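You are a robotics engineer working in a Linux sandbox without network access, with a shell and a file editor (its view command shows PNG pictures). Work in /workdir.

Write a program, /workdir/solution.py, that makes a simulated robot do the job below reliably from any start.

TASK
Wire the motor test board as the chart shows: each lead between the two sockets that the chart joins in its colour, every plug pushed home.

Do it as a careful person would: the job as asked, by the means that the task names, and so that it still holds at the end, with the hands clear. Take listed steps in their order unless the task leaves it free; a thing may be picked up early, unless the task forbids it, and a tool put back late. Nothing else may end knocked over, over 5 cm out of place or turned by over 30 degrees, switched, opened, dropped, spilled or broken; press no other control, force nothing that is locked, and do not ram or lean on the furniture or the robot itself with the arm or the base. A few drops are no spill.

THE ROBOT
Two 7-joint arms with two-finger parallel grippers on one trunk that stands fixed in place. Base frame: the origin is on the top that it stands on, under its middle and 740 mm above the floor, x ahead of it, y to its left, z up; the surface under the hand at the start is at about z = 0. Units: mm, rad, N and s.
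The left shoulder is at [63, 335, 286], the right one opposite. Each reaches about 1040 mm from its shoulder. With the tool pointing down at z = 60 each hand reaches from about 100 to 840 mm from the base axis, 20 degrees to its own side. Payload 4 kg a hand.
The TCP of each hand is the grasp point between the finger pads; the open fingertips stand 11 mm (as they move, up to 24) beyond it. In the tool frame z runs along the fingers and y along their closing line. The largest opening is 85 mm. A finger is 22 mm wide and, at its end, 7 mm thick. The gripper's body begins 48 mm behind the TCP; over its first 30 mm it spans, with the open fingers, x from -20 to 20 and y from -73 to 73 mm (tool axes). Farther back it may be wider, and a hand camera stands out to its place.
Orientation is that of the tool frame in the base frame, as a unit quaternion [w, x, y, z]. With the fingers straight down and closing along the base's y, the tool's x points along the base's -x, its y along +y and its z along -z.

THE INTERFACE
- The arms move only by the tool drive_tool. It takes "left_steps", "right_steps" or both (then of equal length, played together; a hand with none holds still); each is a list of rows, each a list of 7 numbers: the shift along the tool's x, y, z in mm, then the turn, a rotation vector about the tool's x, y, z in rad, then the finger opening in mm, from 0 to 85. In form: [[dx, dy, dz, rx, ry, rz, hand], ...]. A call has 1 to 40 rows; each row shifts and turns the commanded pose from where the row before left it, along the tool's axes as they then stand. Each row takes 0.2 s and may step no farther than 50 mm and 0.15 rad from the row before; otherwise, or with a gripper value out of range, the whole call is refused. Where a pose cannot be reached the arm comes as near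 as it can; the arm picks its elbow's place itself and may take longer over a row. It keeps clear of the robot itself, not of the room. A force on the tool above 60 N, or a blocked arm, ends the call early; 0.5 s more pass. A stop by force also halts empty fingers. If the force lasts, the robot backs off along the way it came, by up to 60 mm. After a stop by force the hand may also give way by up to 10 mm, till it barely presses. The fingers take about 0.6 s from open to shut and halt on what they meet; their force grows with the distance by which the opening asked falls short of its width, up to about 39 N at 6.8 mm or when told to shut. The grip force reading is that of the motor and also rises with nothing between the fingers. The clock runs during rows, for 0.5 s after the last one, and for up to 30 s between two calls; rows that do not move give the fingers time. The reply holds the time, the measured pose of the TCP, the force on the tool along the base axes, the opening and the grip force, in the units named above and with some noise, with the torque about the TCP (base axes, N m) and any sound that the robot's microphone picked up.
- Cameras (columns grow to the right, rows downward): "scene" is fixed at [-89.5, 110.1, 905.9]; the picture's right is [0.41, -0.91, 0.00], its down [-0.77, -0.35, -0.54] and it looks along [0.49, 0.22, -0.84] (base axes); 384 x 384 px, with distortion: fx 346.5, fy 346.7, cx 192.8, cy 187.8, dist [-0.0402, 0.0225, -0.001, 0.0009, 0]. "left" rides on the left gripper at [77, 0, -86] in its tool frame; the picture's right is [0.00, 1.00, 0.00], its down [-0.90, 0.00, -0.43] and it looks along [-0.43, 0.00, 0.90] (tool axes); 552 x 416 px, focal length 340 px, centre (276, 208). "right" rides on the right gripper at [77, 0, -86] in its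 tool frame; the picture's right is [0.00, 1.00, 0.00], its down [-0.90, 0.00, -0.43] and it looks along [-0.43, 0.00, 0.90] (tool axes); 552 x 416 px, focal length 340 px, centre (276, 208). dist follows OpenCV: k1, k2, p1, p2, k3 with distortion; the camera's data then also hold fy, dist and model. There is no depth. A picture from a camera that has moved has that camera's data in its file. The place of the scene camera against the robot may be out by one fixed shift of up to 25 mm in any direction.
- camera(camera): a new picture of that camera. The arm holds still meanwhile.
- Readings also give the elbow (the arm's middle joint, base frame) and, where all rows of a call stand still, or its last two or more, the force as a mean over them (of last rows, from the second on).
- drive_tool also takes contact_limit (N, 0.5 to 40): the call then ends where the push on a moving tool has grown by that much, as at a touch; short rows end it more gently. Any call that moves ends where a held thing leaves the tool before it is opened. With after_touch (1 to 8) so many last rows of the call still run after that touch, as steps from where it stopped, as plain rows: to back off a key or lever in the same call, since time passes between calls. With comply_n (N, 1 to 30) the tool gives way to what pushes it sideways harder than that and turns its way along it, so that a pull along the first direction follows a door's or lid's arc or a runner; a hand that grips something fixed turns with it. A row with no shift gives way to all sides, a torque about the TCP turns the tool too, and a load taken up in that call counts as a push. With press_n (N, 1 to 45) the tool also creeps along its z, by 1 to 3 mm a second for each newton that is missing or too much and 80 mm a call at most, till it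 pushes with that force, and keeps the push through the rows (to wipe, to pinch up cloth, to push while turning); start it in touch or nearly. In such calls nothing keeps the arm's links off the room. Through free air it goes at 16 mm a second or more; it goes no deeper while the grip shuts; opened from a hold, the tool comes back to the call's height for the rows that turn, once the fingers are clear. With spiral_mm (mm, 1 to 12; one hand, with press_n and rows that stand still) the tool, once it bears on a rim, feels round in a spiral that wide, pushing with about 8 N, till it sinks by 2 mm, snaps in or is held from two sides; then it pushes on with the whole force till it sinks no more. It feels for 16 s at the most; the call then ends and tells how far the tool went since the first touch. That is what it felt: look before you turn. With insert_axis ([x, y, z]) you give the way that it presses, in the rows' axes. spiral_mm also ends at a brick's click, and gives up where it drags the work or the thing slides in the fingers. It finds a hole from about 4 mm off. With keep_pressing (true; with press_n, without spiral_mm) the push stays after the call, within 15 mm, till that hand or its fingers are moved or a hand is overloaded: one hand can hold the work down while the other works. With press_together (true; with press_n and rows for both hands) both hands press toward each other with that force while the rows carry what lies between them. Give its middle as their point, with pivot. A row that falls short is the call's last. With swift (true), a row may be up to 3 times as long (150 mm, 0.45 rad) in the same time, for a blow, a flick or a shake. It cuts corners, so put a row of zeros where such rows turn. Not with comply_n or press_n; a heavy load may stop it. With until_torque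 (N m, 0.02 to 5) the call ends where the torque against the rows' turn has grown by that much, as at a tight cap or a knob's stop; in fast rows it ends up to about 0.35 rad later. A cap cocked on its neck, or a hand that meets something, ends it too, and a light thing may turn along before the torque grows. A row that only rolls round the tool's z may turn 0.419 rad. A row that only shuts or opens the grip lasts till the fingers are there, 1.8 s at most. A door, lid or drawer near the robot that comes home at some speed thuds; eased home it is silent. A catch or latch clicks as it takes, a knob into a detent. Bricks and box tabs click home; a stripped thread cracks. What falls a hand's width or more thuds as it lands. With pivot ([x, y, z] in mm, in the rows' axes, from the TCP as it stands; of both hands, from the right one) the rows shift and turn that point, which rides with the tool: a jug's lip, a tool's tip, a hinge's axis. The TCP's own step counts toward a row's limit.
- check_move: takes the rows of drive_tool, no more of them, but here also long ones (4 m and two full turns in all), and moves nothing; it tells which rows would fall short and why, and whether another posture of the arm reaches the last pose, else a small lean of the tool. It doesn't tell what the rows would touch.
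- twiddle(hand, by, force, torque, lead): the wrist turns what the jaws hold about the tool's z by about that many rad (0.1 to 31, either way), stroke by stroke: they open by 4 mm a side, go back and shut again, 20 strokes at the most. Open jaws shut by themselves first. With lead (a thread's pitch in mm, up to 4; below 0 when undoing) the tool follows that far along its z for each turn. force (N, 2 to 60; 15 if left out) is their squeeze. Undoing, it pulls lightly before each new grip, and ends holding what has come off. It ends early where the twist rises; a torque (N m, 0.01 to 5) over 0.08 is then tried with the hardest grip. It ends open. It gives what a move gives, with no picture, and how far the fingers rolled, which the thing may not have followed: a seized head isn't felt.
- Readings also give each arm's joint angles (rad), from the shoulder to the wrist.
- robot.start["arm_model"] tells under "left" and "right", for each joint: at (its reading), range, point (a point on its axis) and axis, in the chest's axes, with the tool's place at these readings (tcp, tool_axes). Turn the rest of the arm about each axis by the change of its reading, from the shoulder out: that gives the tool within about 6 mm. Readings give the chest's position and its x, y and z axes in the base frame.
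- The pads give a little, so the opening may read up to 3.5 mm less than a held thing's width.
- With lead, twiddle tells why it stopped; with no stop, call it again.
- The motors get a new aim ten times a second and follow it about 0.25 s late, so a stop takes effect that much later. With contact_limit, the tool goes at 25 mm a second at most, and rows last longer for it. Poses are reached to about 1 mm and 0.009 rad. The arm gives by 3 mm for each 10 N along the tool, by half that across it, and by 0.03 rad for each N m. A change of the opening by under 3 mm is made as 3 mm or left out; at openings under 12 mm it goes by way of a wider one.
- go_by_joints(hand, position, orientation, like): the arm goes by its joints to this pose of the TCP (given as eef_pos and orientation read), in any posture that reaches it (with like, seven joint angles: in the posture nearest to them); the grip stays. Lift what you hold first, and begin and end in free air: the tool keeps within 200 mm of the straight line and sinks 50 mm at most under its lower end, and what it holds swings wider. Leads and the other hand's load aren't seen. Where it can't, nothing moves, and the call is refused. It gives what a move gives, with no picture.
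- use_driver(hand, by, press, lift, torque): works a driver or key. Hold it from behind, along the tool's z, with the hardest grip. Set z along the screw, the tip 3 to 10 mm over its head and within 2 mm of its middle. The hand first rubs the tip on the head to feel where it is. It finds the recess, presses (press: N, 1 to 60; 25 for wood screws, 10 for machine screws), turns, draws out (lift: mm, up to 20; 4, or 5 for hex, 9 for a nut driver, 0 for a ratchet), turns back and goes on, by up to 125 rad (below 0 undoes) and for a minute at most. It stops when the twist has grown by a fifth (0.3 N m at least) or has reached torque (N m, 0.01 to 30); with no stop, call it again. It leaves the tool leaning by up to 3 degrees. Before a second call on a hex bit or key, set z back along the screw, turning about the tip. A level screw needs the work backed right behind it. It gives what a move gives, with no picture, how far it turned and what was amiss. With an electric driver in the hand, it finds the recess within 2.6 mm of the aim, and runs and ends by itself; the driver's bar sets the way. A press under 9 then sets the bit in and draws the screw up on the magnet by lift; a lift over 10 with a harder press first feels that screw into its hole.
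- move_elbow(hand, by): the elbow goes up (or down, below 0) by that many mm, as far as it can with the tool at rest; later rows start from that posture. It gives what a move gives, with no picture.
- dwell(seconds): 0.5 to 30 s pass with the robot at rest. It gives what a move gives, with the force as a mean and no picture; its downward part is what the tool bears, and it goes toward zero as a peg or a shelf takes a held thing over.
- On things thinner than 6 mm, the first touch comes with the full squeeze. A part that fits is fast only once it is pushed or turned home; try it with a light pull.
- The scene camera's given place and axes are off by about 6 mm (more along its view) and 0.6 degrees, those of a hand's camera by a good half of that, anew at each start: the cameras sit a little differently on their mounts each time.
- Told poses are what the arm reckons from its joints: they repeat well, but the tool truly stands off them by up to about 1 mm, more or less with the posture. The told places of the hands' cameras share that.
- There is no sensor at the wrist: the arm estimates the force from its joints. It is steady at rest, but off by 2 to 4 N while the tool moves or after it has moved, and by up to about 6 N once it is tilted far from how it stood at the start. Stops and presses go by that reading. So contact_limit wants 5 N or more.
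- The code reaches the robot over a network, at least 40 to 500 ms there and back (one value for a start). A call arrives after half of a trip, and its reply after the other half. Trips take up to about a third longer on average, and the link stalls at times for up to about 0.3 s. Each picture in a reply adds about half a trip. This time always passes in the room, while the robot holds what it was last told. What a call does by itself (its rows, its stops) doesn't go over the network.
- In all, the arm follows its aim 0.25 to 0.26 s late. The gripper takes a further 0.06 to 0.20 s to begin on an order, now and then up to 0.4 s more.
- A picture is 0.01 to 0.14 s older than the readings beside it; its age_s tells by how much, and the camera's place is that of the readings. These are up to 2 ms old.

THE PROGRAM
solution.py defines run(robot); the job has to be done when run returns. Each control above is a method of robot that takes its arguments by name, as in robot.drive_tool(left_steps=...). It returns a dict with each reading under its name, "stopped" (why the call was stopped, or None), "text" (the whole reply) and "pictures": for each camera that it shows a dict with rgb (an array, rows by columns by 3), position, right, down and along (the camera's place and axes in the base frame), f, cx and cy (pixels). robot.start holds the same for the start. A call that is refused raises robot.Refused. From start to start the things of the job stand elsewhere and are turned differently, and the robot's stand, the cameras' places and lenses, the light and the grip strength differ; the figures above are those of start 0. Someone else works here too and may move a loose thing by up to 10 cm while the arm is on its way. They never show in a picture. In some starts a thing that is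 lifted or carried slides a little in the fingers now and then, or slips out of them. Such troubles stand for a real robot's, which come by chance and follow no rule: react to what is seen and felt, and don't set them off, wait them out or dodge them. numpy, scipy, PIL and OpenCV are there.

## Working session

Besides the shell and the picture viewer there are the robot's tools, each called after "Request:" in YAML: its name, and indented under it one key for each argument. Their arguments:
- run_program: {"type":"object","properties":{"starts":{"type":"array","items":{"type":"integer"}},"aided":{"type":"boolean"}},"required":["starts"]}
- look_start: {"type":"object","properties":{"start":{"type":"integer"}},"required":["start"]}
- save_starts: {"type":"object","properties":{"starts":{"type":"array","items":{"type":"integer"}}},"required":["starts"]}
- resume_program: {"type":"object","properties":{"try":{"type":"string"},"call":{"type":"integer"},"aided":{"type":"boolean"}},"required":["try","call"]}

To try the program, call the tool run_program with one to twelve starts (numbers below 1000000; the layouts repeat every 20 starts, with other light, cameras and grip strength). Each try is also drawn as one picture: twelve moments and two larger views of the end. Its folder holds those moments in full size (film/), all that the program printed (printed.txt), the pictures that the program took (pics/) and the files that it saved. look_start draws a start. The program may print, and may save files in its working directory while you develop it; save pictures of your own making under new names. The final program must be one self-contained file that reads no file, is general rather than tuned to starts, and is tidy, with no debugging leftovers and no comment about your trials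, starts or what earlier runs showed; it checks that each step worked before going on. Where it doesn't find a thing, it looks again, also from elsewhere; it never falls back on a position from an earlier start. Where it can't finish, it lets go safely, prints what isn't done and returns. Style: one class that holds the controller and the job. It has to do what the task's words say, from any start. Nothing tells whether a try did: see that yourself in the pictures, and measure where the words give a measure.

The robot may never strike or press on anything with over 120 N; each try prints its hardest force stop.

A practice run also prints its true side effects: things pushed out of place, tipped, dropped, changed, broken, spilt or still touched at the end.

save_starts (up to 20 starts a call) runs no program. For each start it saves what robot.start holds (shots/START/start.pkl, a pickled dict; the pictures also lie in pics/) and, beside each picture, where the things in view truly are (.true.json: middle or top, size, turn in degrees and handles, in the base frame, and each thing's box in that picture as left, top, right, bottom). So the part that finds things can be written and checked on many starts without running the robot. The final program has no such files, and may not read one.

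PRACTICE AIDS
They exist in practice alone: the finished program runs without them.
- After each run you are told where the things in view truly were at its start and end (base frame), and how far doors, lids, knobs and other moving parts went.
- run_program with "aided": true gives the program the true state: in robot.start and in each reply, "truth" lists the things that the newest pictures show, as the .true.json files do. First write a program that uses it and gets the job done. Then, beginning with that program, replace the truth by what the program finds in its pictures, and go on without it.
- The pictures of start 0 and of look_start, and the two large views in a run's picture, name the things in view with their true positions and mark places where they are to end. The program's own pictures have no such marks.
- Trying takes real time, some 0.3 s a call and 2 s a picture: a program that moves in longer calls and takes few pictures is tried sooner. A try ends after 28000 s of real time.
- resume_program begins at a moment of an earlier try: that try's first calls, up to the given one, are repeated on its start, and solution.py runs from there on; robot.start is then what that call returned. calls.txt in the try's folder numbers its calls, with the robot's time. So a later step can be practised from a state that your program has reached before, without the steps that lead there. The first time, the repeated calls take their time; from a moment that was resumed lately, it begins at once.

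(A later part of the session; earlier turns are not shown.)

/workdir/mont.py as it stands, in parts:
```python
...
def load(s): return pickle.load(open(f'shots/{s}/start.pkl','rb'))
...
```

```bash
cd /workdir/dev && cat src/90_job.py src/99_run.py
```

```text
    # Planning how it is plugged in

    def seats(self, hand, socket, azimuths=around(36)):
        """Tool poses that have the hand's plug home in a socket, and what each costs."""
        plugs = posed(frame(-UP, heading(azimuths)), self.socket(socket) + UP * BODY_HALF[2])
        poses = plugs @ np.linalg.inv(self.held.get(hand, holding(SLANT, GRIP_POINT)))
        costs = sum(self.awkward(hand, backed(poses, by), 19, 1, 14, BOARD_TOP) for by in (0, 70))
        return poses, costs + crushing(self.cables, poses)

    def clear_shift(self, hand, socket, seat):
        """The shift from a seat to where a plug can be lowered with no cable under it."""
        radius, way = combinations([0, 10, 20, 30], around(16))
        shifts = heading(way) * radius[:, None]
        places = self.socket(socket) + shifts
        cables = length(places[:, None, :2] - self.cables[:, :2]).min(1, initial=99)
        plugs = np.min([length(places - self.socket(other)) for other in self.plugged - {socket}] + [99 + radius], 0)
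        costs = (4 * crowded(cables, -np.inf, 22) + crowded(plugs, 20, 26) + radius / 60
                 + crowded(box_gaps(to_board(self.board, places), BOARD_BOXES[1:]), 10, 16)
                 + self.awkward(hand, shifted(seat, shifts + 20 * UP), 12, 2, 14, BOARD_TOP))
        return shifts[costs.argmin()] * (costs.min() < 100)

    def waiting_poses(self, seat):
        """Poses behind or beside a hand at its seat, for the hand with the lead's other plug; and their costs."""
        aside, slope, turn, lean = combinations(np.radians(np.arange(-90, 91, 30)), np.radians([30, 45, 60]),
                                                np.radians(np.arange(-90, 91, 30)), np.radians([15, 32]))
        way = azimuth_of(seat) + np.pi + aside
        places = placed(seat, GRIP_POINT[None]) + 130 * (heading(way) * np.cos(slope)[:, None] + np.outer(np.sin(slope), UP))
        costs = (aside ** 2 + turn ** 2) / 3 + abs(slope - 0.9) + snagging(self.cables, places - PIN_TIP * UP) / 20
        return posed(leaning(way + turn, lean), places, GRIP_POINT), costs

    def turning(self, hand, starts, seats, first):
        """What it costs to bring a lead's second plug round the first one, from starts to seats."""
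        yaws = yaw_between(self.shoulder[hand], starts, seats)
        before, after = (bearing(poses[..., :3, 3] - self.socket(first)) for poses in (starts, seats))
        facing = wrap(azimuth_of(starts) - before) + yaws - wrap(after - before)
        return facing ** 2 / 4 + np.abs(yaws) / 3 + 100 * (np.abs(facing) > 3.7)

    def second_way(self, hand, start, socket, first):
        """The best way for a lead's second plug round the first one and down beside its socket; or None."""
        anchor = self.socket(first) + UP * BODY_HALF[2]

        def highest(pose, share):
            away = placed(pose, GRIP_POINT[None])[0] - anchor
            return shifted(pose, UP * (share * np.sqrt(max(TETHER ** 2 - away[:2] @ away[:2], 60 ** 2)) - away[2]))

        seats, costs = self.seats(hand, socket)
        costs += self.turning(hand, start, seats, first)
        best, found = 50, None
        for index, share in itertools.product(np.argsort(costs), (1, 0.75)):
            if costs[index] < best - 0.5:
                low = shifted(seats[index], self.clear_shift(hand, socket, seats[index]) + 22 * UP)
                stops = [{hand: stop} for stop in (start, highest(start, share), highest(low, share), low)]
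                legs = [self.ways(goals, starts, step=12, pivot=anchor) for starts, goals in zip(stops, stops[1:])]
                tips = placed(legs[1][hand], GRIP_POINT[None])[:, 0] - PIN_TIP * UP
                cost = (costs[index] + self.awkward(hand, joined(legs)[hand], 12, 2, 14, BOARD_TOP).max() / 2
                        + snagging(self.cables, tips).max() / 20 + 1 - share)
                if cost < best:
                    best, found = cost, joined(legs)
        return found

    def beginnings(self):
        """The ways to begin plugging in: cost, hand, its socket and the other's, and both hands' poses."""
        sockets = self.chart[self.colour]
        for hand, (first, second) in itertools.product(HANDS, (sockets, sockets[::-1])):
            other = OTHER[hand]
            seats, seat_costs = self.seats(hand, first)
            goals, goal_costs = self.seats(other, second)
            for seat, seat_cost in zip(seats[seat_costs < 100], seat_costs[seat_costs < 100]):
                waits, costs = self.waiting_poses(seat)
                costs += (seat_cost + length(waits[:, :3, 3] - self.socket(second)) / 150
                          + (goal_costs + self.turning(other, waits[:, None], goals, first)).min(1))
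                likely = np.argsort(costs)[:120]
                waits = waits[likely]
                costs = costs[likely] + self.awkward(other, waits, 12) + crowded(
                    np.minimum(*(self.apart({hand: backed(seat, by), other: waits}) for by in (0, 70))), 10, 40)
                for index in np.argsort(costs)[:4]:
                    yield costs[index], hand, first, second, {hand: seat, other: waits[index]}

    def make_plan(self):
        """Choose how the lead is plugged in and, to suit that, where each hand takes its hanging plug."""
        windings = {hand: self.winding(places.abreast) for hand, places in self.places.items()}
        plans = []
        for cost, hand, first, second, poses in self.beginnings():
            direction, number = self.winding(poses)
            plan = SimpleNamespace(cost=cost, hand=hand, first=first, second=second, poses=poses, hang={}, last=[])
            for taker, (directions, numbers) in windings.items():
                places = self.places[taker]
                costs = places.costs / 2 + np.abs(directions - direction) / 3 + 3 * (numbers != number)
                plan.cost += costs.min()
                plan.hang[taker] = places.centres[costs.argmin()], places.azimuths[costs.argmin()]
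                plan.last += [taker] * int(numbers[costs.argmin()] == number)
            plans.append(plan)
        for self.plan in sorted((plan for plan in plans if plan.cost < 50 and plan.last), key=lambda plan: plan.cost):
            if self.workable(self.plan):
                return
        raise Trouble(f"no way to bring the {self.colour} lead to its sockets")

    def workable(self, plan):
        """Whether there are free ways for all that a plan needs."""
        other = OTHER[plan.hand]
        stops = [self.stands(ABREAST, taker) for taker in plan.last] + [raised(plan.poses, OVERHEAD)]
        self.plugged.add(plan.first)
        ways = self.second_way(other, plan.poses[other], plan.second, plan.first)
        self.plugged.remove(plan.first)
        if not ways or self.hindrance(raised(plan.poses, np.linspace(30, OVERHEAD, 4))).max() >= 100:
            return False
        retreat = self.retreat(plan.hand, plan.poses)[-1]
        _, rest = self.resting_pose(plan.hand, *ways[other][::-3])
        return (self.route_alone(plan.hand, rest, {**plan.poses, **retreat})
                and all(self.route_together(*ends) for ends in itertools.combinations(stops, 2)))

    def retreat(self, hand, poses):
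        """The stops on a hand's way out from among the leads: back along the fingers and then up,
        as far as the arm has it easy."""
        stops = [poses[hand]]
        for way, least in ((-poses[hand][:3, 2], 5), (UP, 1)):
            line = shifted(stops[-1], np.outer(np.arange(0, 151, 15), way))
            costs = self.awkward(hand, line, 19) + crowded(self.apart({**poses, hand: line}), 10, 30)
            easy = (costs < 1.2) & (line[:, 2, 3] < 195)
            easy[:least] = True
            stops.append(line[np.logical_and.accumulate(easy)][-1])
        return [{hand: stop} for stop in stops]

    # Plugging it in

    def plug_first(self):
        hand, socket, poses = self.plan.hand, self.plan.first, self.plan.poses
        turns = np.radians(np.arange(-20, 21, 5))
        seats, costs = self.seats(hand, socket, azimuth_of(poses[hand]) + turns)
        seat = seats[np.argmin(costs + 3 * np.abs(turns) + crowded(self.apart({**poses, hand: seats}), 5, 40))]
        shift = self.clear_shift(hand, socket, seat)
        low = {hand: shifted(seat, shift + 22 * UP), OTHER[hand]: shifted(poses[OTHER[hand]], shift / 2 + 10 * UP)}
        if self.hindrance(raised(low, [10, OVERHEAD - 22])).max() >= 100:
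            low = raised({**poses, hand: seat}, 22)
        self.carry(raised(poses, OVERHEAD))
        for holder in HANDS:
            self.check_hold(holder, self.picture(holder))
            if not insertable(self.held[holder]):
                raise Trouble(f"the {self.colour} plug has shifted in the fingers")
        self.follow(self.ways_through([self.poses(), raised(low, OVERHEAD - 22), low], step=15))
        self.insert(hand, socket)

    def plug_second(self, hand, socket, first):
        self.check_hold(hand, self.picture(hand))
        ways = self.second_way(hand, self.pose(hand), socket, first)
        if not ways:
            self.put_down(hand)
            raise Trouble(f"no way to bring the {self.colour} plug to {socket}")
        self.rest(OTHER[hand], *ways[hand][::-3])
        self.follow(ways)
        self.insert(hand, socket)
        self.rest(hand)

    def hover(self, hand, place):
        """Set the held plug upright with its tip just over a place."""
        plug = posed(frame(-UP, self.pose(hand)[:3, 0]), place + UP * (PIN_TIP + 5))
        self.move(hand, plug @ np.linalg.inv(self.held[hand]), step=6)

    def tip(self, hand):
        return placed(self.pose(hand) @ self.held[hand], UP[None] * PIN_TIP)[0]

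    def set_in(self, hand, socket):
        """Bring the pin into the socket; if it meets the rim, feel round for the hole."""
        self.hover(hand, self.socket(socket))
        view = self.picture(hand)
        self.check_hold(hand, view)
        place = self.socket(socket) + board_shift(view, self.board)
        self.hover(hand, place)
        self.snapped = False
        self.drive(self.ways({hand: shifted(self.pose(hand), -11 * UP)}, step=2), contact_limit=6)
        if place[2] - self.tip(hand)[2] < 2:
            self.press(hand, 15, spiral_mm=6)

    def see_plug(self, hand, socket, turns=(0,)):
        """Which way the plug between the fingers faces, and how far it is from home."""
        view = aligned(self.picture(hand), self.board)
        return standing_plug([view], self.colour, self.socket(socket), azimuth_of(self.pose(hand)) + np.radians(turns))

    def push_home(self, hand, socket):
        """Press the plug down till it snaps home: each time harder, and giving way to what holds it from the side."""
        for force in (26, 35, 44):
            self.press(hand, force)
            if self.snapped:
                return
            felt = self.tip(hand)[2] - BOARD_TOP + PIN_TIP - BODY_HALF[2]
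            if (felt + self.see_plug(hand, socket)[1]) / 2 > 10:
                raise Trouble(f"the {self.colour} plug has not found socket {socket}")
            give = np.clip(0.13 * np.array(self.now[f"{hand}_force"]) * [1, 1, 0], -2, 2)
            self.drive(self.ways({hand: shifted(self.pose(hand), give)}))

    def insert(self, hand, socket):
        """Set the plug into the socket beside it, push it home and let go."""
        self.raise_elbows([hand])
        self.set_in(hand, socket)
        self.push_home(hand, socket)
        self.leave(hand, socket)

    def leave(self, hand, socket):
        """Let go of a plug in its socket, and see whether it stays home."""
        self.grip(hand, 19)
        self.plugged.add(socket)
        self.inspected = False
        self.standing[socket] = self.see_plug(hand, socket, np.arange(-36, 37, 6))
        if self.standing[socket][1] < PROUD and (self.snapped or socket in self.mended):
            self.home.add(socket)
        self.withdraw(hand)

    def withdraw(self, hand):
        """Draw the open fingers out from among the leads, feeling for a pull. Slip sideways from a lead that is caught."""
        middle = backed(self.pose(hand), 40)
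        for side, limit in ((0, 15), (-1, 15), (1, 15), (-1, 25), (1, 25), (-1, 40), (1, 40)):
            aside = middle @ posed(yawed(0.4 * side), side * np.array([0, 45, 0]))
            if side and self.hindrance({hand: aside}) < 100:
                self.drive(self.ways({hand: aside}, step=5), contact_limit=limit)
            if not self.drive(self.ways_through(self.retreat(hand, self.poses()), step=10), contact_limit=limit):
                return
        raise Trouble(f"a lead is caught on the {hand} hand")

    # Checking and mending

    def inspect(self):
        """Look the board over: see where the cables run and how each plug stands. What seems amiss gets a closer look."""
        views = [aligned(self.look(on_board(self.board, [-5, -35 * aside, 50]), 285, yawed(self.board[2]) @ [ahead, aside, -1]), self.board)
                 for ahead, aside in ((0.25, 0.7), (0.75, 0), (0.25, -0.7))]
        begun = [colour for colour in self.chart if colour == self.colour or self.plugged & set(self.chart[colour])]
        self.cables = cable_points(views, set(begun) & set(HUES), self.board)
        if "white" in begun:        # It cannot be told from the board.
            self.cables = np.vstack([self.cables, arch(*map(self.socket, self.chart["white"]))])
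        for colour in begun:
            for socket in self.chart[colour]:
                seen = self.sighted(views, colour, socket)
                if not (socket in self.home and seen[1] < PROUD if seen else socket not in self.plugged):
                    self.judge(colour, socket)
        self.inspected = True

    def sighted(self, views, colour, socket):
        """Which way the plug in a socket faces in these views, and how far it is from home; None if there is none."""
        if occupied(views, colour, self.socket(socket)) > (-0.05 if socket in self.plugged else 0.3):
            return standing_plug(views, colour, self.socket(socket))
        return None

    def judge(self, colour, socket):
        """Look closely whether a socket has its plug, and whether that is still home."""
        seen = self.sighted(self.closer_views(socket), colour, socket)
        if seen:
            self.plugged.add(socket)
            self.standing[socket] = seen
        else:
            self.plugged.discard(socket)
        if not seen or seen[1] > PROUD * (1 + self.mended.count(socket)):
            self.home.discard(socket)

    def closer_views(self, socket):
        """Two slanting views of a socket, past whatever stands round it."""
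        place, cables = self.socket(socket), KDTree(self.cables)

        def hiding(eyes):
            sights = unit(eyes - place)
            lines = place + np.multiply.outer([0, 14, 28], UP)[:, None, None] + sights * np.arange(24, 160, 4)[:, None]
            blocked = (cables.query(lines)[0] < 6) | (box_gaps(to_board(self.board, lines), self.boxes()) < 2)
            return 4 * blocked.any(-1).mean(0) + 15 * np.maximum(sights[:, 0, 2] - 0.8, 0)

        return [aligned(self.look(place + 15 * UP, 260, yawed(self.board[2]) @ [0.6, aside, -1], hiding=hiding), self.board)
                for aside in (-0.6, 0.6)]

    def regrip(self, socket):
        """Take a plug again as it stands in its socket; gives the hand that has it."""
        azimuth, proud = self.standing[socket]
        quarter, turn = combinations(around(4), np.radians([0, -10, 10, -20, 20]))
        options = []
        for hand in HANDS:
            self.plugged.remove(socket)
            seats, costs = self.seats(hand, socket, azimuth + quarter + turn)
            self.plugged.add(socket)
            costs += 5 * np.abs(turn) + [3 * sum(length(seat[:3, 3] - place) < 3 for place in self.shunned) for seat in seats]
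            options.append((costs.min(), hand, seats[costs.argmin()]))
        cost, hand, seat = min(options, key=lambda option: option[0])
        if cost >= 100:
            raise Trouble(f"the plug in socket {socket} cannot be reached")
        self.shunned.append(seat[:3, 3])
        seat = shifted(seat, proud * UP)
        stops = self.retreat(hand, {hand: seat, OTHER[hand]: self.resting_pose(OTHER[hand], seat)[1]})
        self.rest(OTHER[hand], *(stop[hand] for stop in stops))
        self.opening[hand] = 24.0
        self.travel(hand, stops[2][hand])
        self.home.discard(socket)
        self.inspected = self.snapped = False
        if not self.drive(self.ways_through([self.poses([hand]), stops[1], stops[0]], step=5), contact_limit=12):
            self.grip(hand, 0)
        if not 10 < self.width(hand) < 13.5:
            self.leave(hand, socket)
            raise Trouble(f"the fingers missed the plug in socket {socket}")
        self.held[hand] = holding(SLANT, GRIP_POINT)
        return hand

    def unplug(self, socket):
        """Pull a plug out; it stays in the hand, which is given."""
        hand = self.regrip(socket)
        self.drive(self.ways({hand: shifted(self.pose(hand), 34 * UP)}, step=2))
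        self.check_hold(hand, self.picture(hand))
        if self.tip(hand)[2] < BOARD_TOP + 2:
            self.leave(hand, socket)
            raise Trouble(f"the plug in socket {socket} does not come out")
        self.plugged.remove(socket)
        return hand

    def mend(self, socket):
        """Press a plug that is not home; if that was tried, pull it out to set it in afresh."""
        self.mended.append(socket)
        if self.mended.count(socket) % 2:
            hand = self.regrip(socket)
            self.push_home(hand, socket)
            self.leave(hand, socket)
        else:
            self.unplug(socket)

    # The job

    def faults(self, colour):
        return [socket for socket in self.chart[colour] if socket not in self.home]

    def advance(self):
        """Do the next step with the lead in work."""
        sockets = self.chart[self.colour]
        done = [socket for socket in sockets if socket in self.plugged]
        unfit = [hand for hand, hold in self.held.items() if not insertable(hold)]
        if len(self.held) == 2:
            if unfit or list(self.held)[-1] not in self.plan.last:
                self.hand_over((unfit or self.plan.last)[0])
            else:
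                self.plug_first()
        elif self.held and done:
            self.plug_second(*self.held, *set(sockets) - set(done), *done)
        elif self.held and slant_of(*self.held.values()) < 0:
            self.put_down(*self.held)
        elif self.held:
            self.take(OTHER[next(iter(self.held))])
        elif not self.inspected:
            self.inspect()
        elif len(done) == 2:
            self.mend(self.faults(self.colour)[0])
        elif done:
            self.plugged.remove(*done)
            self.make_plan()
            self.plugged.add(*done)
            self.rise(self.unplug(*done))
        else:
            self.make_plan()
            self.pick()

    def rise(self, hand):
        """Lift a plug straight up: till its lead hangs free if it can, or a little if it is low."""
        pose = self.pose(hand)
        heights = np.arange(0, (320 if self.dangling(hand) else 110) - pose[2, 3], 10)
        way = shifted(pose, np.outer(heights, UP))
        easy = (posture(self.shoulder[hand], way).ease > 0) & (self.apart({**self.poses(), hand: way}) > 5)
        way = way[np.logical_and.accumulate(easy | (heights < 25))]
        if len(way) > 1:
            self.drive({hand: way})

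    def put_down(self, hand):
        """Let go of the hand's plug: low over the table if its lead hangs free, else where it is."""
        if self.dangling(hand):
            self.lay_down(hand)
        else:
            self.inspected = False
        self.grip(hand, 30)
        self.overview = []
        self.withdraw(hand)

    def regroup(self):
        """After a trouble: see what the hands still hold, and bring them clear."""
        self.overview = []
        for hand in HANDS:
            if self.opening[hand] == 0 and self.width(hand) < 8:
                self.grip(hand, 22)
                self.inspected = False
        for hand in sorted(HANDS, key=lambda hand: hand in self.held):
            if hand in self.held:
                self.rise(hand)
            elif self.pose(hand)[2, 3] < 150:
                self.withdraw(hand)

    def attempt(self, step, *arguments):
        """Do a step; tells whether it worked."""
        try:
            step(*arguments)
            return True
        except (Trouble, self.robot.Refused) as trouble:
            print(f"Trouble: {trouble}")
        with contextlib.suppress(Trouble, self.robot.Refused):
            self.regroup()
        return False

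    def let_go(self):
        for hand in list(self.held):
            if not self.attempt(self.put_down, hand):
                self.grip(hand, 30)

    def wire(self, colour):
        """Work on a lead till both its plugs are seen to be home. Where a step keeps failing, let go and begin anew."""
        self.colour, self.shunned = colour, []
        failures = 0
        for _ in range(32):
            if failures == 7 or self.inspected and not self.faults(colour):
                break
            failures = 0 if self.attempt(self.advance) else failures + 1
            if failures == 3:
                self.let_go()
        self.let_go()

    def work(self):
        for step in (self.find_board, self.read_chart):
            if not any(self.attempt(step) for _ in range(3)):
                print("Not done: no lead is plugged in.")
                return
        self.places = {hand: self.hanging_places(hand) for hand in HANDS}
        # From the middle of the board outwards, so that the hands need not reach over leads that are in.
        order = sorted(self.chart, key=lambda colour: sum(length(SOCKETS[socket]) for socket in self.chart[colour]))
        for colour in order * 3:
            if self.faults(colour):
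                self.wire(colour)
        for hand in HANDS:
            self.attempt(self.rest, hand)
        for colour in order:
            for socket in self.faults(colour):
                print(f"Not done: the {colour} plug is not home in socket {socket}.")


def run(robot):
    Wiring(robot).work()
```

```bash
cd /workdir/dev && cat hook.py load.py sum.py f.sh build.sh; ls ../runs | tail -30; ls ../runs/022_start14 | head -20; ls ../runs/022_start14/film
```

```text
# ---- dev hook (not part of the final program)
import pickle, time, traceback, sys
np.set_printoptions(precision=1, suppress=True, linewidth=170)
LEADS, TROUBLES, RESUME = @LEADS@, @TROUBLES@, @RESUME@
LOG = open('log.txt', 'w')
def log(*a): print(*a, file=LOG, flush=True)
def stack(n, skip=2):
    f = sys._getframe(skip); who = []
    while f and len(who) < n:
        if f.f_code.co_name not in ('drive', 'follow', 'move', 'call', '<genexpr>', 'advance', 'wire', 'work', 'run', 'wrapped'): who.append(f.f_code.co_name)
        f = f.f_back
    return who
class Spy:
    def __init__(s, robot): s.r = robot; s.start = robot.start; s.Refused = robot.Refused; s.n = RESUME or 0; s.t0 = time.time(); s.states = {}
    def __getattr__(s, name):
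        def call(**kw):
            s.n += 1
            who = stack(2)
            try: rep = getattr(s.r, name)(**kw)
            except s.Refused as e:
                print('REFUSED', name, str(e)[:100]); log(f'{s.n} REFUSED {name} {e}'); raise
            if name == 'camera': return rep
            opts = ' '.join(f"{k[0] if k.endswith('steps') else k}={len(v) if k.endswith('steps') else v}" for k, v in kw.items() if k not in ('like', 'orientation', 'position', 'insert_axis'))
            line = f"{s.n} t={rep.get('t'):.0f} {name if name != 'drive_tool' else ''} {'<'.join(who)} {opts}"
            for h in HANDS:
                if h + '_steps' in kw or kw.get('hand') == h:
                    line += f" | {np.array(rep[h+'_eef_pos'])} F{np.array(rep[h+'_force'])} w{rep[h+'_gripper_width']}"
            if rep.get('stopped'): line += ' STOP ' + str(rep['stopped'])[:100]
            extra = [l for l in rep.get('text', '').split('\n') if not l.startswith(('left_', 'right_', 't:', 'chest', 'truth', 'stopped', 'right joints allow', 'left joints allow')) and l.strip()]
            if extra: line += ' TXT ' + ' / '.join(extra)[:260]
            log(line)
            return rep
        return call
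_fit = fit_plug
def fit_plug(views, colour, plug, leeway, expected=None):
    r = _fit(views, colour, plug, leeway, expected)
    who = stack(1)[0]
    if who not in ('lying_plugs', 'standing_plug', 'hanging_plug'):
        JOB.note(who, r[0], r[1])
    return r
_hang = hanging_plug
def hanging_plug(views, colour, centre):
    r = _hang(views, colour, centre)
    if r is None: log('   no hanging plug')
    else: JOB.note(f'hang {r[:3,3]-centre}', r, 0)
    return r
_height = standing_plug
def standing_plug(views, colour, socket, *az):
    r = _height(views, colour, socket, *az)
    if az: JOB.note(f'proud {r[1]:.1f}', posed(frame(-UP, heading(r[0])), socket + UP * (14 + r[1])), 0, colour)
    return r
_shift = board_shift
def board_shift(view, board):
    r = _shift(view, board); log('   board shift', r); return r
class Done(Exception): pass
class Dev(Wiring):
    k = 0; leads = 0; troubles = 0
    def note(s, what, P, support, colour=None):
        line = f"   {what} sup{support:.2f} at {P[:3,3]} pin {P[:3,2]*57.3}"
        ts = [t for t in s.now.get('truth') or [] if t['name'] == (colour or s.colour) + ' plug']
        if ts:
            c = P[:3, 3] + 3 * P[:3, 2]; t = min(ts, key=lambda t: length(c - t['centre']))
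            line += f" ERR {c - t['centre']} tilt {np.degrees(np.arccos(-P[2,2])):.0f}/{t.get('tilt')}"
        elif what.startswith('proud'): line += ' ERR [0] tilt -'
        log(line)
    def check_hold(s, hand, view):
        super().check_hold(hand, view); h = s.held[hand]
        log(f"   hold {hand} {h[:3,3]} slant {np.degrees(slant_of(h)):.1f} ok={insertable(h)}")
    def inspect(s):
        super().inspect(); log('   inspect', ' '.join(f'{k}:{v[1]:.1f}' for k, v in s.standing.items() if k in s.plugged), len(s.cables))
    def closer_views(s, socket):
        log('   closer', socket, 'home' if socket in s.home else 'proud' if socket in s.plugged else 'empty', s.standing.get(socket)); return super().closer_views(socket)
    def clear_shift(s, *a):
        r = super().clear_shift(*a)
        if stack(1)[0] == 'plug_first': log('   column', r)
        return r
    def picture(s, hand):
        v = super().picture(hand); s.k += 1
        d = dict(vars(v)); d['maps'] = {}; d['rgb'] = v.rgb.astype(np.uint8)
        d.update(board=s.board, pose={h: s.pose(h) for h in HANDS}, truth=s.now.get('truth'), t=s.now['t'], call=s.robot.n, width=s.now[hand + '_gripper_width'], colour=s.colour, held=dict(s.held), plugged=set(s.plugged), plan=s.plan, cables=s.cables)
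        who = [w for w in stack(4) if w not in ('look', 'see_plug')][0]
        v.name = f'v{s.robot.n:04d}_{who}_{hand[0]}'
        pickle.dump(d, open(v.name + '.pkl', 'wb')); log(f'{s.robot.n} pic {v.name}')
        return v
    def advance(s):
        s.robot.states[s.robot.n] = pickle.dumps({k: v for k, v in vars(s).items() if k not in ('robot', 'now', 'overview')})
        s.robot.states['now', s.robot.n] = {k: v for k, v in s.now.items() if k != 'pictures'}
        pickle.dump(s.robot.states, open('states.pkl', 'wb'))
        log(f'== {s.robot.n} advance {s.colour} held={list(s.held)} plugged={sorted(s.plugged)}')
        try: super().advance()
        except Trouble as e:
            log('!! TROUBLE', e); s.troubles += 1
            if s.troubles > TROUBLES: print(s.robot.n, e); raise Done
            raise
    def wire(s, colour):
        super().wire(colour); s.leads += 1
        if s.leads >= LEADS: raise Done
    def find_board(s):
        if not RESUME: super().find_board(); log('board', s.board * [1, 1, 57.3], s.camera_error, s.white)
    def read_chart(s):
        if not RESUME: super().read_chart()
def run(robot):
    global JOB
    spy = Spy(robot)
    if RESUME:
        import base64
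        job = Dev.__new__(Dev); job.robot = spy; job.now = robot.start; job.overview = []
        vars(job).update(pickle.loads(base64.b64decode(@STATE@))); job.leads = job.troubles = 0; job.snapped = False; vars(job).setdefault('home', set(job.plugged))
    else: job = Dev(spy)
    JOB = job
    try:
        if RESUME: job.wire(job.colour)
        job.work()
    except Done: pass
    except Exception: print(traceback.format_exc()[-600:])
    print('end t', job.now['t'], 'wall', round(time.time() - spy.t0), 'calls', spy.n, 'plugged', len(job.plugged))
    pickle.dump({k: v for k, v in vars(job).items() if k not in ('robot', 'now', 'overview')}, open('state.pkl', 'wb'))
import glob,pickle,time,os,sys
for _f in sorted(glob.glob('/workdir/dev/src/*.py')): pass
exec(compile(''.join(open(f).read() for f in sorted(glob.glob('/workdir/dev/src/*.py'))),'/workdir/solution.py','exec'))
np.set_printoptions(precision=2,suppress=True,linewidth=170)
def V(f):
    d=pickle.load(open(f,'rb')); d['rgb']=d['rgb'].astype(np.float32); d['name']=f; d['maps']={}; return SimpleNamespace(**d)
class Fake:
    """ideal robot for dry runs"""
    class Refused(Exception): pass
    def __init__(s,n):
        s.start=pickle.load(open(f'/workdir/shots/{n}/start.pkl','rb')); s.start['text']=''; s.now=dict(s.start); s.rows=0
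        s.job=None
    def set(s,h,T):
        x,y,z,w=Rotation.from_matrix(T[:3,:3]).as_quat(); a=posture(s.job.shoulder[h],T)
        s.now={**s.now,h+'_eef_pos':T[:3,3],h+'_orientation':[w,x,y,z],h+'_joint angles':a.joints*JOINT_SIGNS[h],h+'_elbow':a.elbow}
    def drive_tool(s,**kw):
        for h in HANDS:
            if h+'_steps' in kw:
                T=s.job.pose(h); W=[]
                for r in kw[h+'_steps']:
                    assert np.linalg.norm(r[:3])<=50 and np.linalg.norm(r[3:6])<=.15
                    T=T@posed(turned(r[3:6]),np.array(r[:3])); W.append(T)
                s.set(h,T); W=np.array(W); s.rows+=len(W); a=posture(s.job.shoulder[h],W)
                s.worst=min(getattr(s,'worst',9),a.ease.min()); s.gap=min(getattr(s,'gap',999),s.job.room(h,W,40).min())
        return s.now
    def camera(s,camera): return s.now
    def dwell(s,seconds): return s.now
BOARDS={0:(450,260,-45),1:(380,192,-45),2:(344,153,-45),3:(281,-50,0),4:(333,-100,0),5:(334,3,0),14:(450,335,-45),16:(283,-94,0),19:(485,299,-45)}
import json
def truth(n):
    out={}
    for f in glob.glob(f'/workdir/shots/{n%20}/pics/*.true.json'):
        for t in json.load(open(f))['things']:
            if t['name'].endswith('plug'): out[(t['name'].split()[0],*t['centre'])]=t
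    return [(k[0],np.array(k[1:]),t) for k,t in out.items()]
def load_run(d):
    st=pickle.load(open(d+'/state.pkl','rb')); vs=[V(f) for f in sorted(glob.glob(d+'/v*.pkl'))]
    return st,vs,int(d.rstrip('/').split('start')[-1])
def survey():
    for d in sorted(glob.glob('/workdir/runs/009_start*')+glob.glob('/workdir/runs/010_start*')):
        st,vs,n=load_run(d); b=st['board']
        W={h:board_white([v for v in vs if 'cal' in v.name and v.hand==h][-4:],b) for h in HANDS}
        vs=[corrected(v,st['camera_error'][v.hand]) for v in vs]
        for v in vs: v.white=W[v.hand]
        yield n,b,vs
def crop(v,colour,T,half=32,size=200,maps=True,text=''):
    c=project(v,T[:3,3]); sc=v.f/((T[:3,3]-v.position)@v.axes[:,2]); k=size/(2*half*sc)
    M=np.array([[k,0,size/2-k*c[0]],[0,k,size/2-k*c[1]]]); im=cv2.warpAffine(np.clip(v.rgb,0,255).astype(np.uint8),M,(size,size),flags=cv2.INTER_CUBIC)[:,:,::-1].copy()
    pts,ways,ends=plug_outline((v.position-T[:3,3])@T[:3,:3])
    for p,e in zip(project(v,placed(T,pts))@M[:,:2].T+M[:,2],ends): cv2.circle(im,tuple((p*8).astype(int).tolist()),8,(0,255,0) if e else (255,0,255),-1,cv2.LINE_AA,3)
    cv2.putText(im,text,(2,12),0,.4,(0,255,255),1)
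    if not maps: return im
    m=cv2.warpAffine(coloured(v,colour),M,(size,size)); return np.vstack([im,np.repeat((m*255).astype(np.uint8)[...,None],3,2)])
def sheet(ims,cols,out='/workdir/view/a.png'):
    ims=list(ims)
    while len(ims)%cols: ims.append(np.zeros_like(ims[0]))
    cv2.imwrite(out,np.vstack([np.hstack(ims[i:i+cols]) for i in range(0,len(ims),cols)]))
def old(f,x=np.load('/workdir/runs/005_start3/x.npy')):
    r=pickle.load(open(f,'rb')); h,p=list(r['pictures'].items())[0]; v=corrected(view_of(p,h),x[:6] if h=='right' else x[7:13]); v.white=np.array([1.03,1,.93]); v.truth=r.get('truth'); return v
def run_views(run,*kinds):
    return [V(f) for f in sorted(glob.glob(f'/workdir/runs/{run}/v*.pkl')) if not kinds or any(f'_{k}_' in f for k in kinds)]
def true_plug(v,near,colour=None):
    ts=[t for t in v.truth or [] if t['name']==(colour or v.colour)+' plug']
    if not ts: return None
    t=min(ts,key=lambda t:length(near-t['centre'])); return t if length(near-t['centre'])<70 else None
def restore(run,call,cls=None):
    S=pickle.load(open(f'/workdir/runs/{run}/states.pkl','rb')); r=Fake(int(run.split('start')[1])%20); j=(cls or Wiring)(r); r.job=j
    vars(j).update(pickle.loads(S[call])); j.now=r.now=S['now',call]; return j
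import subprocess,sys,re
# sum.py RUN...: one line per lead
for run in sys.argv[1:]:
    t=subprocess.run(['python','brief.py',run],capture_output=True,text=True).stdout; print('##',run); last=None; o=''
    for l in t.split('\n'):
        m=re.match(r'== (\d+) (\w+) \[(.*?)\](.*)',l)
        if not m: continue
        if m[2]!=last: o+=f'\n{m[1]} {m[2]}'; last=m[2]
        r=m[4]; k=[]
        for w in re.findall(r'!! TROUBLE.*|SPIRAL|P\d\d|~\w+|p-?[\d.]+|\d+STOP|\d+SHORT|nohang|ok=False|[A-Z0-9]+:-?[\d.]+|[htc]\(\d+',r):
            if w[:2] in('h(','t(','c('):
                if w[0]!='h' and int(w[2:])>3: k.append(w+')')
            elif ':' in w and not w.startswith('!!'):
                if float(w.split(':')[1])>0.4: k.append(w)
            elif w not in('P26','~snap'): k.append(w.replace('!! TROUBLE',f'!{m[1]}')[:48].replace('SPIRAL','S'))
        if ':' in r and '!!' not in r: k.append(f"n{len(re.findall(r'[A-Z0-9]+:',r))}")
        o+=' '+(' '.join(k) or '.')
    print(o.strip())
#!/bin/sh
# f.sh RUN FROM TO [extra grep -v pattern]
awk -v a=$2 -v b=$3 '{n=$1; if($1=="==")n=$2; if(n+0>0)c=n+0; if(c>=a&&c<=b)print}' /workdir/runs/$1/log.txt | grep -v " pic \|board shift\|travel<watch\|no hanging${4:+\|$4}" | sed 's/; the commanded pose.*//; s/ (the readings are.*//' | cut -c1-${W:-190}
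#!/bin/sh
# build.sh [dev LEADS TROUBLES [RUNDIR CALL]]: solution.py from src/, with the dev hook if asked
cd /workdir/dev; cat src/*.py > ../solution.py
[ "$1" = dev ] && python - "$@" >> ../solution.py <<'P'
import sys,pickle,base64
a=sys.argv[2:]+[None]*4
st=repr(base64.b64encode(pickle.load(open('/workdir/runs/'+a[2]+'/states.pkl','rb'))[int(a[3])])) if a[2] else 'None'
print(open('hook.py').read().replace('@LEADS@',a[0] or '99').replace('@TROUBLES@',a[1] or '99').replace('@RESUME@',a[3] or 'None').replace('@STATE@',st))
P
python -m py_compile ../solution.py && wc -l ../solution.py
015_start7
016_start10
016_start11
016_start20
016_start21
016_start22
016_start24
016_start27
016_start28
016_start35
016_start5
016_start6
016_start9
017_start22
018_start22
019_start22
020_start22
021_start27
022_start10
022_start11
022_start13
022_start14
022_start18
022_start21
022_start22
022_start24
022_start28
022_start3
022_start35
022_start7
calls.txt
film
film.png
log.txt
pics
printed.txt
solution.py
state.pkl
states.pkl
v0003_find_board_l.pkl
v0005_find_board_l.pkl
v0007_find_board_l.pkl
v0010_find_board_l.pkl
v0013_find_board_r.pkl
v0015_find_board_r.pkl
v0018_find_board_r.pkl
v0021_find_board_r.pkl
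v0024_read_chart_l.pkl
v0027_survey_l.pkl
v0029_survey_l.pkl
00_0s.png
01_62s.png
02_98s.png
03_162s.png
04_237s.png
05_374s.png
06_523s.png
07_770s.png
08_905s.png
09_1122s.png
10_1313s.png
11_1547s.png
```

```bash
cd /workdir/dev && W=330 ./f.sh 022_start14 275 300; df -h /workdir | tail -1; du -sh ../runs
```

```text
275 t=492  travel<take l=17 | [294.7 225.9 375.2] F[ 1.2  0.3 -0.2] w11.8
   hang [-4.9 -4.9  6.7] sup0.00 at [299.9 184.  216.7] pin [-13.1  25.3 -49.7] ERR [ -1.8 -13.7   5.1] tilt 30/37
   hang [-4.5 -2.5  7. ] sup0.00 at [300.3 186.3 217. ] pin [-11.1  30.6 -47.2] ERR [-7.3  6.9  5.5] tilt 35/30
   hang [-0.1 -7.3  5.5] sup0.00 at [304.7 181.5 215.5] pin [ -7.9  30.8 -47.7] ERR [-0.7 -8.9  5. ] tilt 34/34
   hang [ 0.2 -2.7  2.9] sup0.00 at [305.  186.1 212.9] pin [ -7.9  31.8 -47. ] ERR [-0.4  0.8  1.5] tilt 35/32
   hang [ 0.9 -3.8  1.9] sup0.00 at [305.6 185.1 211.9] pin [ -7.8  28.8 -48.9] ERR [ 0.2 -0.4  0.3] tilt 31/32
288 t=508  close_in<take r=5 | [314.1 137.4 242.4] F[-0.9  1.7  0.7] w84.7 STOP stopped in row 5 (right hand): the arm was blocked (upper arm on something outside); the commanded p TXT the right upper arm leant on something, up to 56 N / hardest press of base, trunk or arm so far: 42 N / stops so far: 1
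!! TROUBLE a move was stopped: stopped in row 5 (right hand): the arm was blocked (upper arm on something outside)
== 288 advance white held=['left'] plugged=['2', '3', 'HIGH', 'MED']
   hang [ 0.7 -3.   1.8] sup0.00 at [305.5 185.8 211.8] pin [ -7.7  29.2 -48.7] ERR [ 0.1 -0.7  0.2] tilt 32/32
   hang [ 0.7 -3.   1.7] sup0.00 at [305.5 185.8 211.7] pin [ -8.   29.4 -48.5] ERR [ 0.  -0.6  0.2] tilt 32/32
295 t=516  close_in<take r=5 | [322.7 139.2 247.3] F[0.4 1.1 1.1] w84.7 STOP stopped in row 5 (right hand): the arm was blocked (upper arm on something outside); the commanded p TXT the right upper arm leant on something, up to 60 N / hardest press of base, trunk or arm so far: 42 N / stops so far: 2
!! TROUBLE a move was stopped: stopped in row 5 (right hand): the arm was blocked (upper arm on something outside)
296 t=523  travel<rest r=27 | [ 358.3 -164.   446.5] F[ 0.6  0.1 -2.4] w84.7 TXT hardest press of base, trunk or arm so far: 42 N / stops so far: 2
297 t=530  travel<lay_down l=29 | [234.6 188.8 281.9] F[ 2.3 -0.6  0.1] w11.8 TXT hardest press of base, trunk or arm so far: 42 N / stops so far: 2
298 t=534  lay_down<put_down l=20 | [354.4  68.5  51.6] F[0.5 0.7 1.3] w11.8 TXT hardest press of base, trunk or arm so far: 42 N / stops so far: 2
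299 t=535  grip<put_down l=1 | [354.5  68.9  51.6] F[ 1.  -0.4  1.2] w30.0 TXT hardest press of base, trunk or arm so far: 42 N / stops so far: 2
300 t=541  withdraw<put_down l=15 contact_limit=15 | [354.8  68.3 186.2] F[ 0.   0.2 -0.9] w30.0 TXT hardest press of base, trunk or arm so far: 42 N / stops so far: 2
== 300 advance white held=[] plugged=['2', '3', 'HIGH', 'MED']
/dev/vda        252G  7.8G   74G  10% /
6.2G	../runs
```

View /workdir/runs/022_start14/film/06_523s.png

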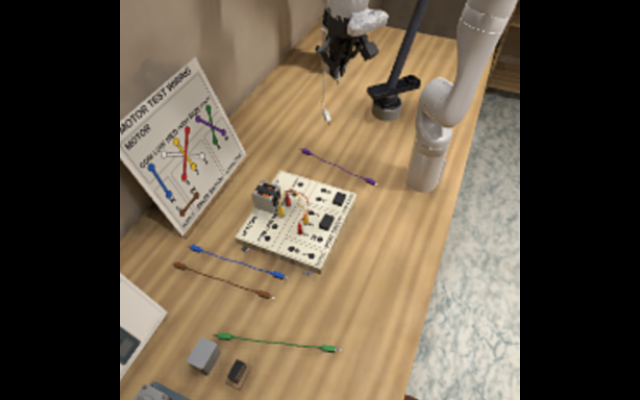

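```bash
cd /workdir && ls shots/14/pics shots/0/pics; python -c "
import json,glob
for f in glob.glob('shots/14/pics/*.true.json'):
    print(f)
    for t in json.load(open(f))['things']:
        if 'plug' not in t['name']: print('  ',t)
"; cat runs/022_start14/printed.txt | head -30
```

```text
shots/0/pics:
000_left.json
000_left.png
000_left.true.json
000_right.json
000_right.png
000_right.true.json
000_scene.json
000_scene.png
000_scene.true.json

shots/14/pics:
000_left.json
000_left.png
000_left.true.json
000_right.json
000_right.png
000_right.true.json
000_scene.json
000_scene.png
000_scene.true.json
shots/14/pics/000_scene.true.json
   {'name': 'blue lead', 'centre': [638.0, 395.0, 3.0], 'corners': [[567.0, 459.0, 6.0], [567.0, 459.0, 6.0], [711.0, 331.0, 6.0], [711.0, 331.0, 6.0]], 'top_z': 6.0, 'box': [80, 241, 144, 262]}
   {'name': 'brown lead', 'centre': [686.0, 431.0, 3.0], 'corners': [[614.0, 495.0, 6.0], [614.0, 495.0, 6.0], [758.0, 368.0, 6.0], [758.0, 368.0, 6.0]], 'top_z': 6.0, 'box': [65, 257, 130, 281]}
   {'name': 'white lead', 'centre': [408.0, 126.0, 3.0], 'corners': [[358.0, 208.0, 6.0], [459.0, 44.0, 6.0], [459.0, 44.0, 6.0], [358.0, 208.0, 6.0]], 'top_z': 6.0, 'box': [138, 147, 184, 173]}
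   {'name': 'yellow lead', 'centre': [622.0, 465.0, 3.0], 'corners': [[558.0, 536.0, 6.0], [558.0, 536.0, 6.0], [692.0, 399.0, 6.0], [692.0, 399.0, 6.0]], 'top_z': 6.0, 'box': [92, 259, 157, 287]}
   {'name': 'red lead', 'centre': [255.0, 259.0, 3.0], 'corners': [[201.0, 337.0, 6.0], [310.0, 180.0, 6.0], [310.0, 180.0, 6.0], [201.0, 337.0, 6.0]], 'top_z': 6.0, 'box': [196, 163, 217, 173]}
   {'name': 'green lead', 'centre': [608.0, 628.0, 3.0], 'corners': [[524.0, 674.0, 6.0], [524.0, 674.0, 6.0], [692.0, 582.0, 6.0], [692.0, 582.0, 6.0]], 'top_z': 6.0, 'box': [109, 323, 191, 334]}
shots/14/pics/000_right.true.json
   {'name': 'blue lead', 'centre': [638.0, 395.0, 3.0], 'corners': [[567.0, 459.0, 6.0], [567.0, 459.0, 6.0], [711.0, 331.0, 6.0], [711.0, 331.0, 6.0]], 'top_z': 6.0, 'box': [476, 266, 552, 322]}
   {'name': 'brown lead', 'centre': [686.0, 431.0, 3.0], 'corners': [[614.0, 495.0, 6.0], [614.0, 495.0, 6.0], [758.0, 368.0, 6.0], [758.0, 368.0, 6.0]], 'top_z': 6.0, 'box': [491, 297, 552, 343]}
   {'name': 'white lead', 'centre': [408.0, 126.0, 3.0], 'corners': [[358.0, 208.0, 6.0], [459.0, 44.0, 6.0], [459.0, 44.0, 6.0], [358.0, 208.0, 6.0]], 'top_z': 6.0, 'box': [310, 103, 445, 181]}
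   {'name': 'yellow lead', 'centre': [622.0, 465.0, 3.0], 'corners': [[558.0, 536.0, 6.0], [558.0, 536.0, 6.0], [692.0, 399.0, 6.0], [692.0, 399.0, 6.0]], 'top_z': 6.0, 'box': [520, 288, 552, 313]}
   {'name': 'red lead', 'centre': [255.0, 259.0, 3.0], 'corners': [[201.0, 337.0, 6.0], [310.0, 180.0, 6.0], [310.0, 180.0, 6.0], [201.0, 337.0, 6.0]], 'top_z': 6.0, 'box': [432, 0, 519, 60]}
   {'name': 'green lead', 'centre': [608.0, 628.0, 3.0], 'corners': [[524.0, 674.0, 6.0], [524.0, 674.0, 6.0], [692.0, 582.0, 6.0], [692.0, 582.0, 6.0]], 'top_z': 6.0}
shots/14/pics/000_left.true.json
   {'name': 'blue lead', 'centre': [638.0, 395.0, 3.0], 'corners': [[567.0, 459.0, 6.0], [567.0, 459.0, 6.0], [711.0, 331.0, 6.0], [711.0, 331.0, 6.0]], 'top_z': 6.0, 'box': [146, 243, 161, 259]}
   {'name': 'brown lead', 'centre': [686.0, 431.0, 3.0], 'corners': [[614.0, 495.0, 6.0], [614.0, 495.0, 6.0], [758.0, 368.0, 6.0], [758.0, 368.0, 6.0]], 'top_z': 6.0, 'box': [164, 271, 191, 298]}
   {'name': 'white lead', 'centre': [408.0, 126.0, 3.0], 'corners': [[358.0, 208.0, 6.0], [459.0, 44.0, 6.0], [459.0, 44.0, 6.0], [358.0, 208.0, 6.0]], 'top_z': 6.0}
   {'name': 'yellow lead', 'centre': [622.0, 465.0, 3.0], 'corners': [[558.0, 536.0, 6.0], [558.0, 536.0, 6.0], [692.0, 399.0, 6.0], [692.0, 399.0, 6.0]], 'top_z': 6.0, 'box': [161, 237, 217, 282]}
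   {'name': 'red lead', 'centre': [255.0, 259.0, 3.0], 'corners': [[201.0, 337.0, 6.0], [310.0, 180.0, 6.0], [310.0, 180.0, 6.0], [201.0, 337.0, 6.0]], 'top_z': 6.0}
   {'name': 'green lead', 'centre': [608.0, 628.0, 3.0], 'corners': [[524.0, 674.0, 6.0], [524.0, 674.0, 6.0], [692.0, 582.0, 6.0], [692.0, 582.0, 6.0]], 'top_z': 6.0, 'box': [254, 215, 321, 312]}
Trouble: a plug has slipped from the fingers
Trouble: a plug has slipped from the fingers
Trouble: a move was stopped: stopped in row 5 (right hand): the arm was blocked (upper arm on something outside); the commanded pose is now the measured one
Trouble: a move was stopped: stopped in row 5 (right hand): the arm was blocked (upper arm on something outside); the commanded pose is now the measured one
Trouble: no white plug is seen to hang still
Trouble: no white plug is seen to hang still
Trouble: no white plug is seen to hang still
Trouble: no white plug is seen to hang still
end t 1546.6 wall 2158 calls 869 plugged 14
```

```bash
cd /workdir && for n in 0 1 2 3 4 5 8 9 12 14 15 19; do python -c "
import json
d=json.load(open('shots/$n/pics/000_scene.json')); print($n, {k:d[k] for k in d if k in('position','along')})"; done
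python -c "
import cv2,numpy as np
ims=[cv2.resize(cv2.imread(f'shots/{n}/pics/000_scene.png'),(384,384)) for n in range(20)]
for n,im in enumerate(ims): cv2.putText(im,str(n),(5,25),0,.9,(0,255,255),2)
cv2.imwrite('view/a.png',np.vstack([np.hstack(ims[i:i+5]) for i in range(0,20,5)]))"
```

```text
0 {'position': [-89.5, 110.1, 905.9], 'along': [0.492, 0.2217, -0.8419]}
1 {'position': [532.5, 932.2, 694.6], 'along': [-0.1769, -0.7183, -0.6728]}
2 {'position': [319.1, 1208.3, 996.0], 'along': [0.0486, -0.7547, -0.6543]}
3 {'position': [-41.5, -69.2, 1011.6], 'along': [0.3566, 0.0815, -0.9307]}
4 {'position': [-1.3, 75.8, 1017.7], 'along': [0.2078, -0.1483, -0.9669]}
5 {'position': [-53.6, -385.9, 892.5], 'along': [0.3321, 0.483, -0.8102]}
8 {'position': [716.3, 934.4, 676.9], 'along': [-0.2612, -0.7148, -0.6487]}
9 {'position': [698.9, 766.0, 892.7], 'along': [-0.2844, -0.4953, -0.8208]}
12 {'position': [725.5, 850.0, 779.0], 'along': [-0.3192, -0.5856, -0.7451]}
14 {'position': [631.2, 969.7, 882.0], 'along': [-0.2418, -0.5989, -0.7635]}
15 {'position': [-312.7, 190.5, 728.6], 'along': [0.7057, 0.0852, -0.7033]}
19 {'position': [698.8, 964.9, 779.9], 'along': [-0.2563, -0.642, -0.7226]}
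```

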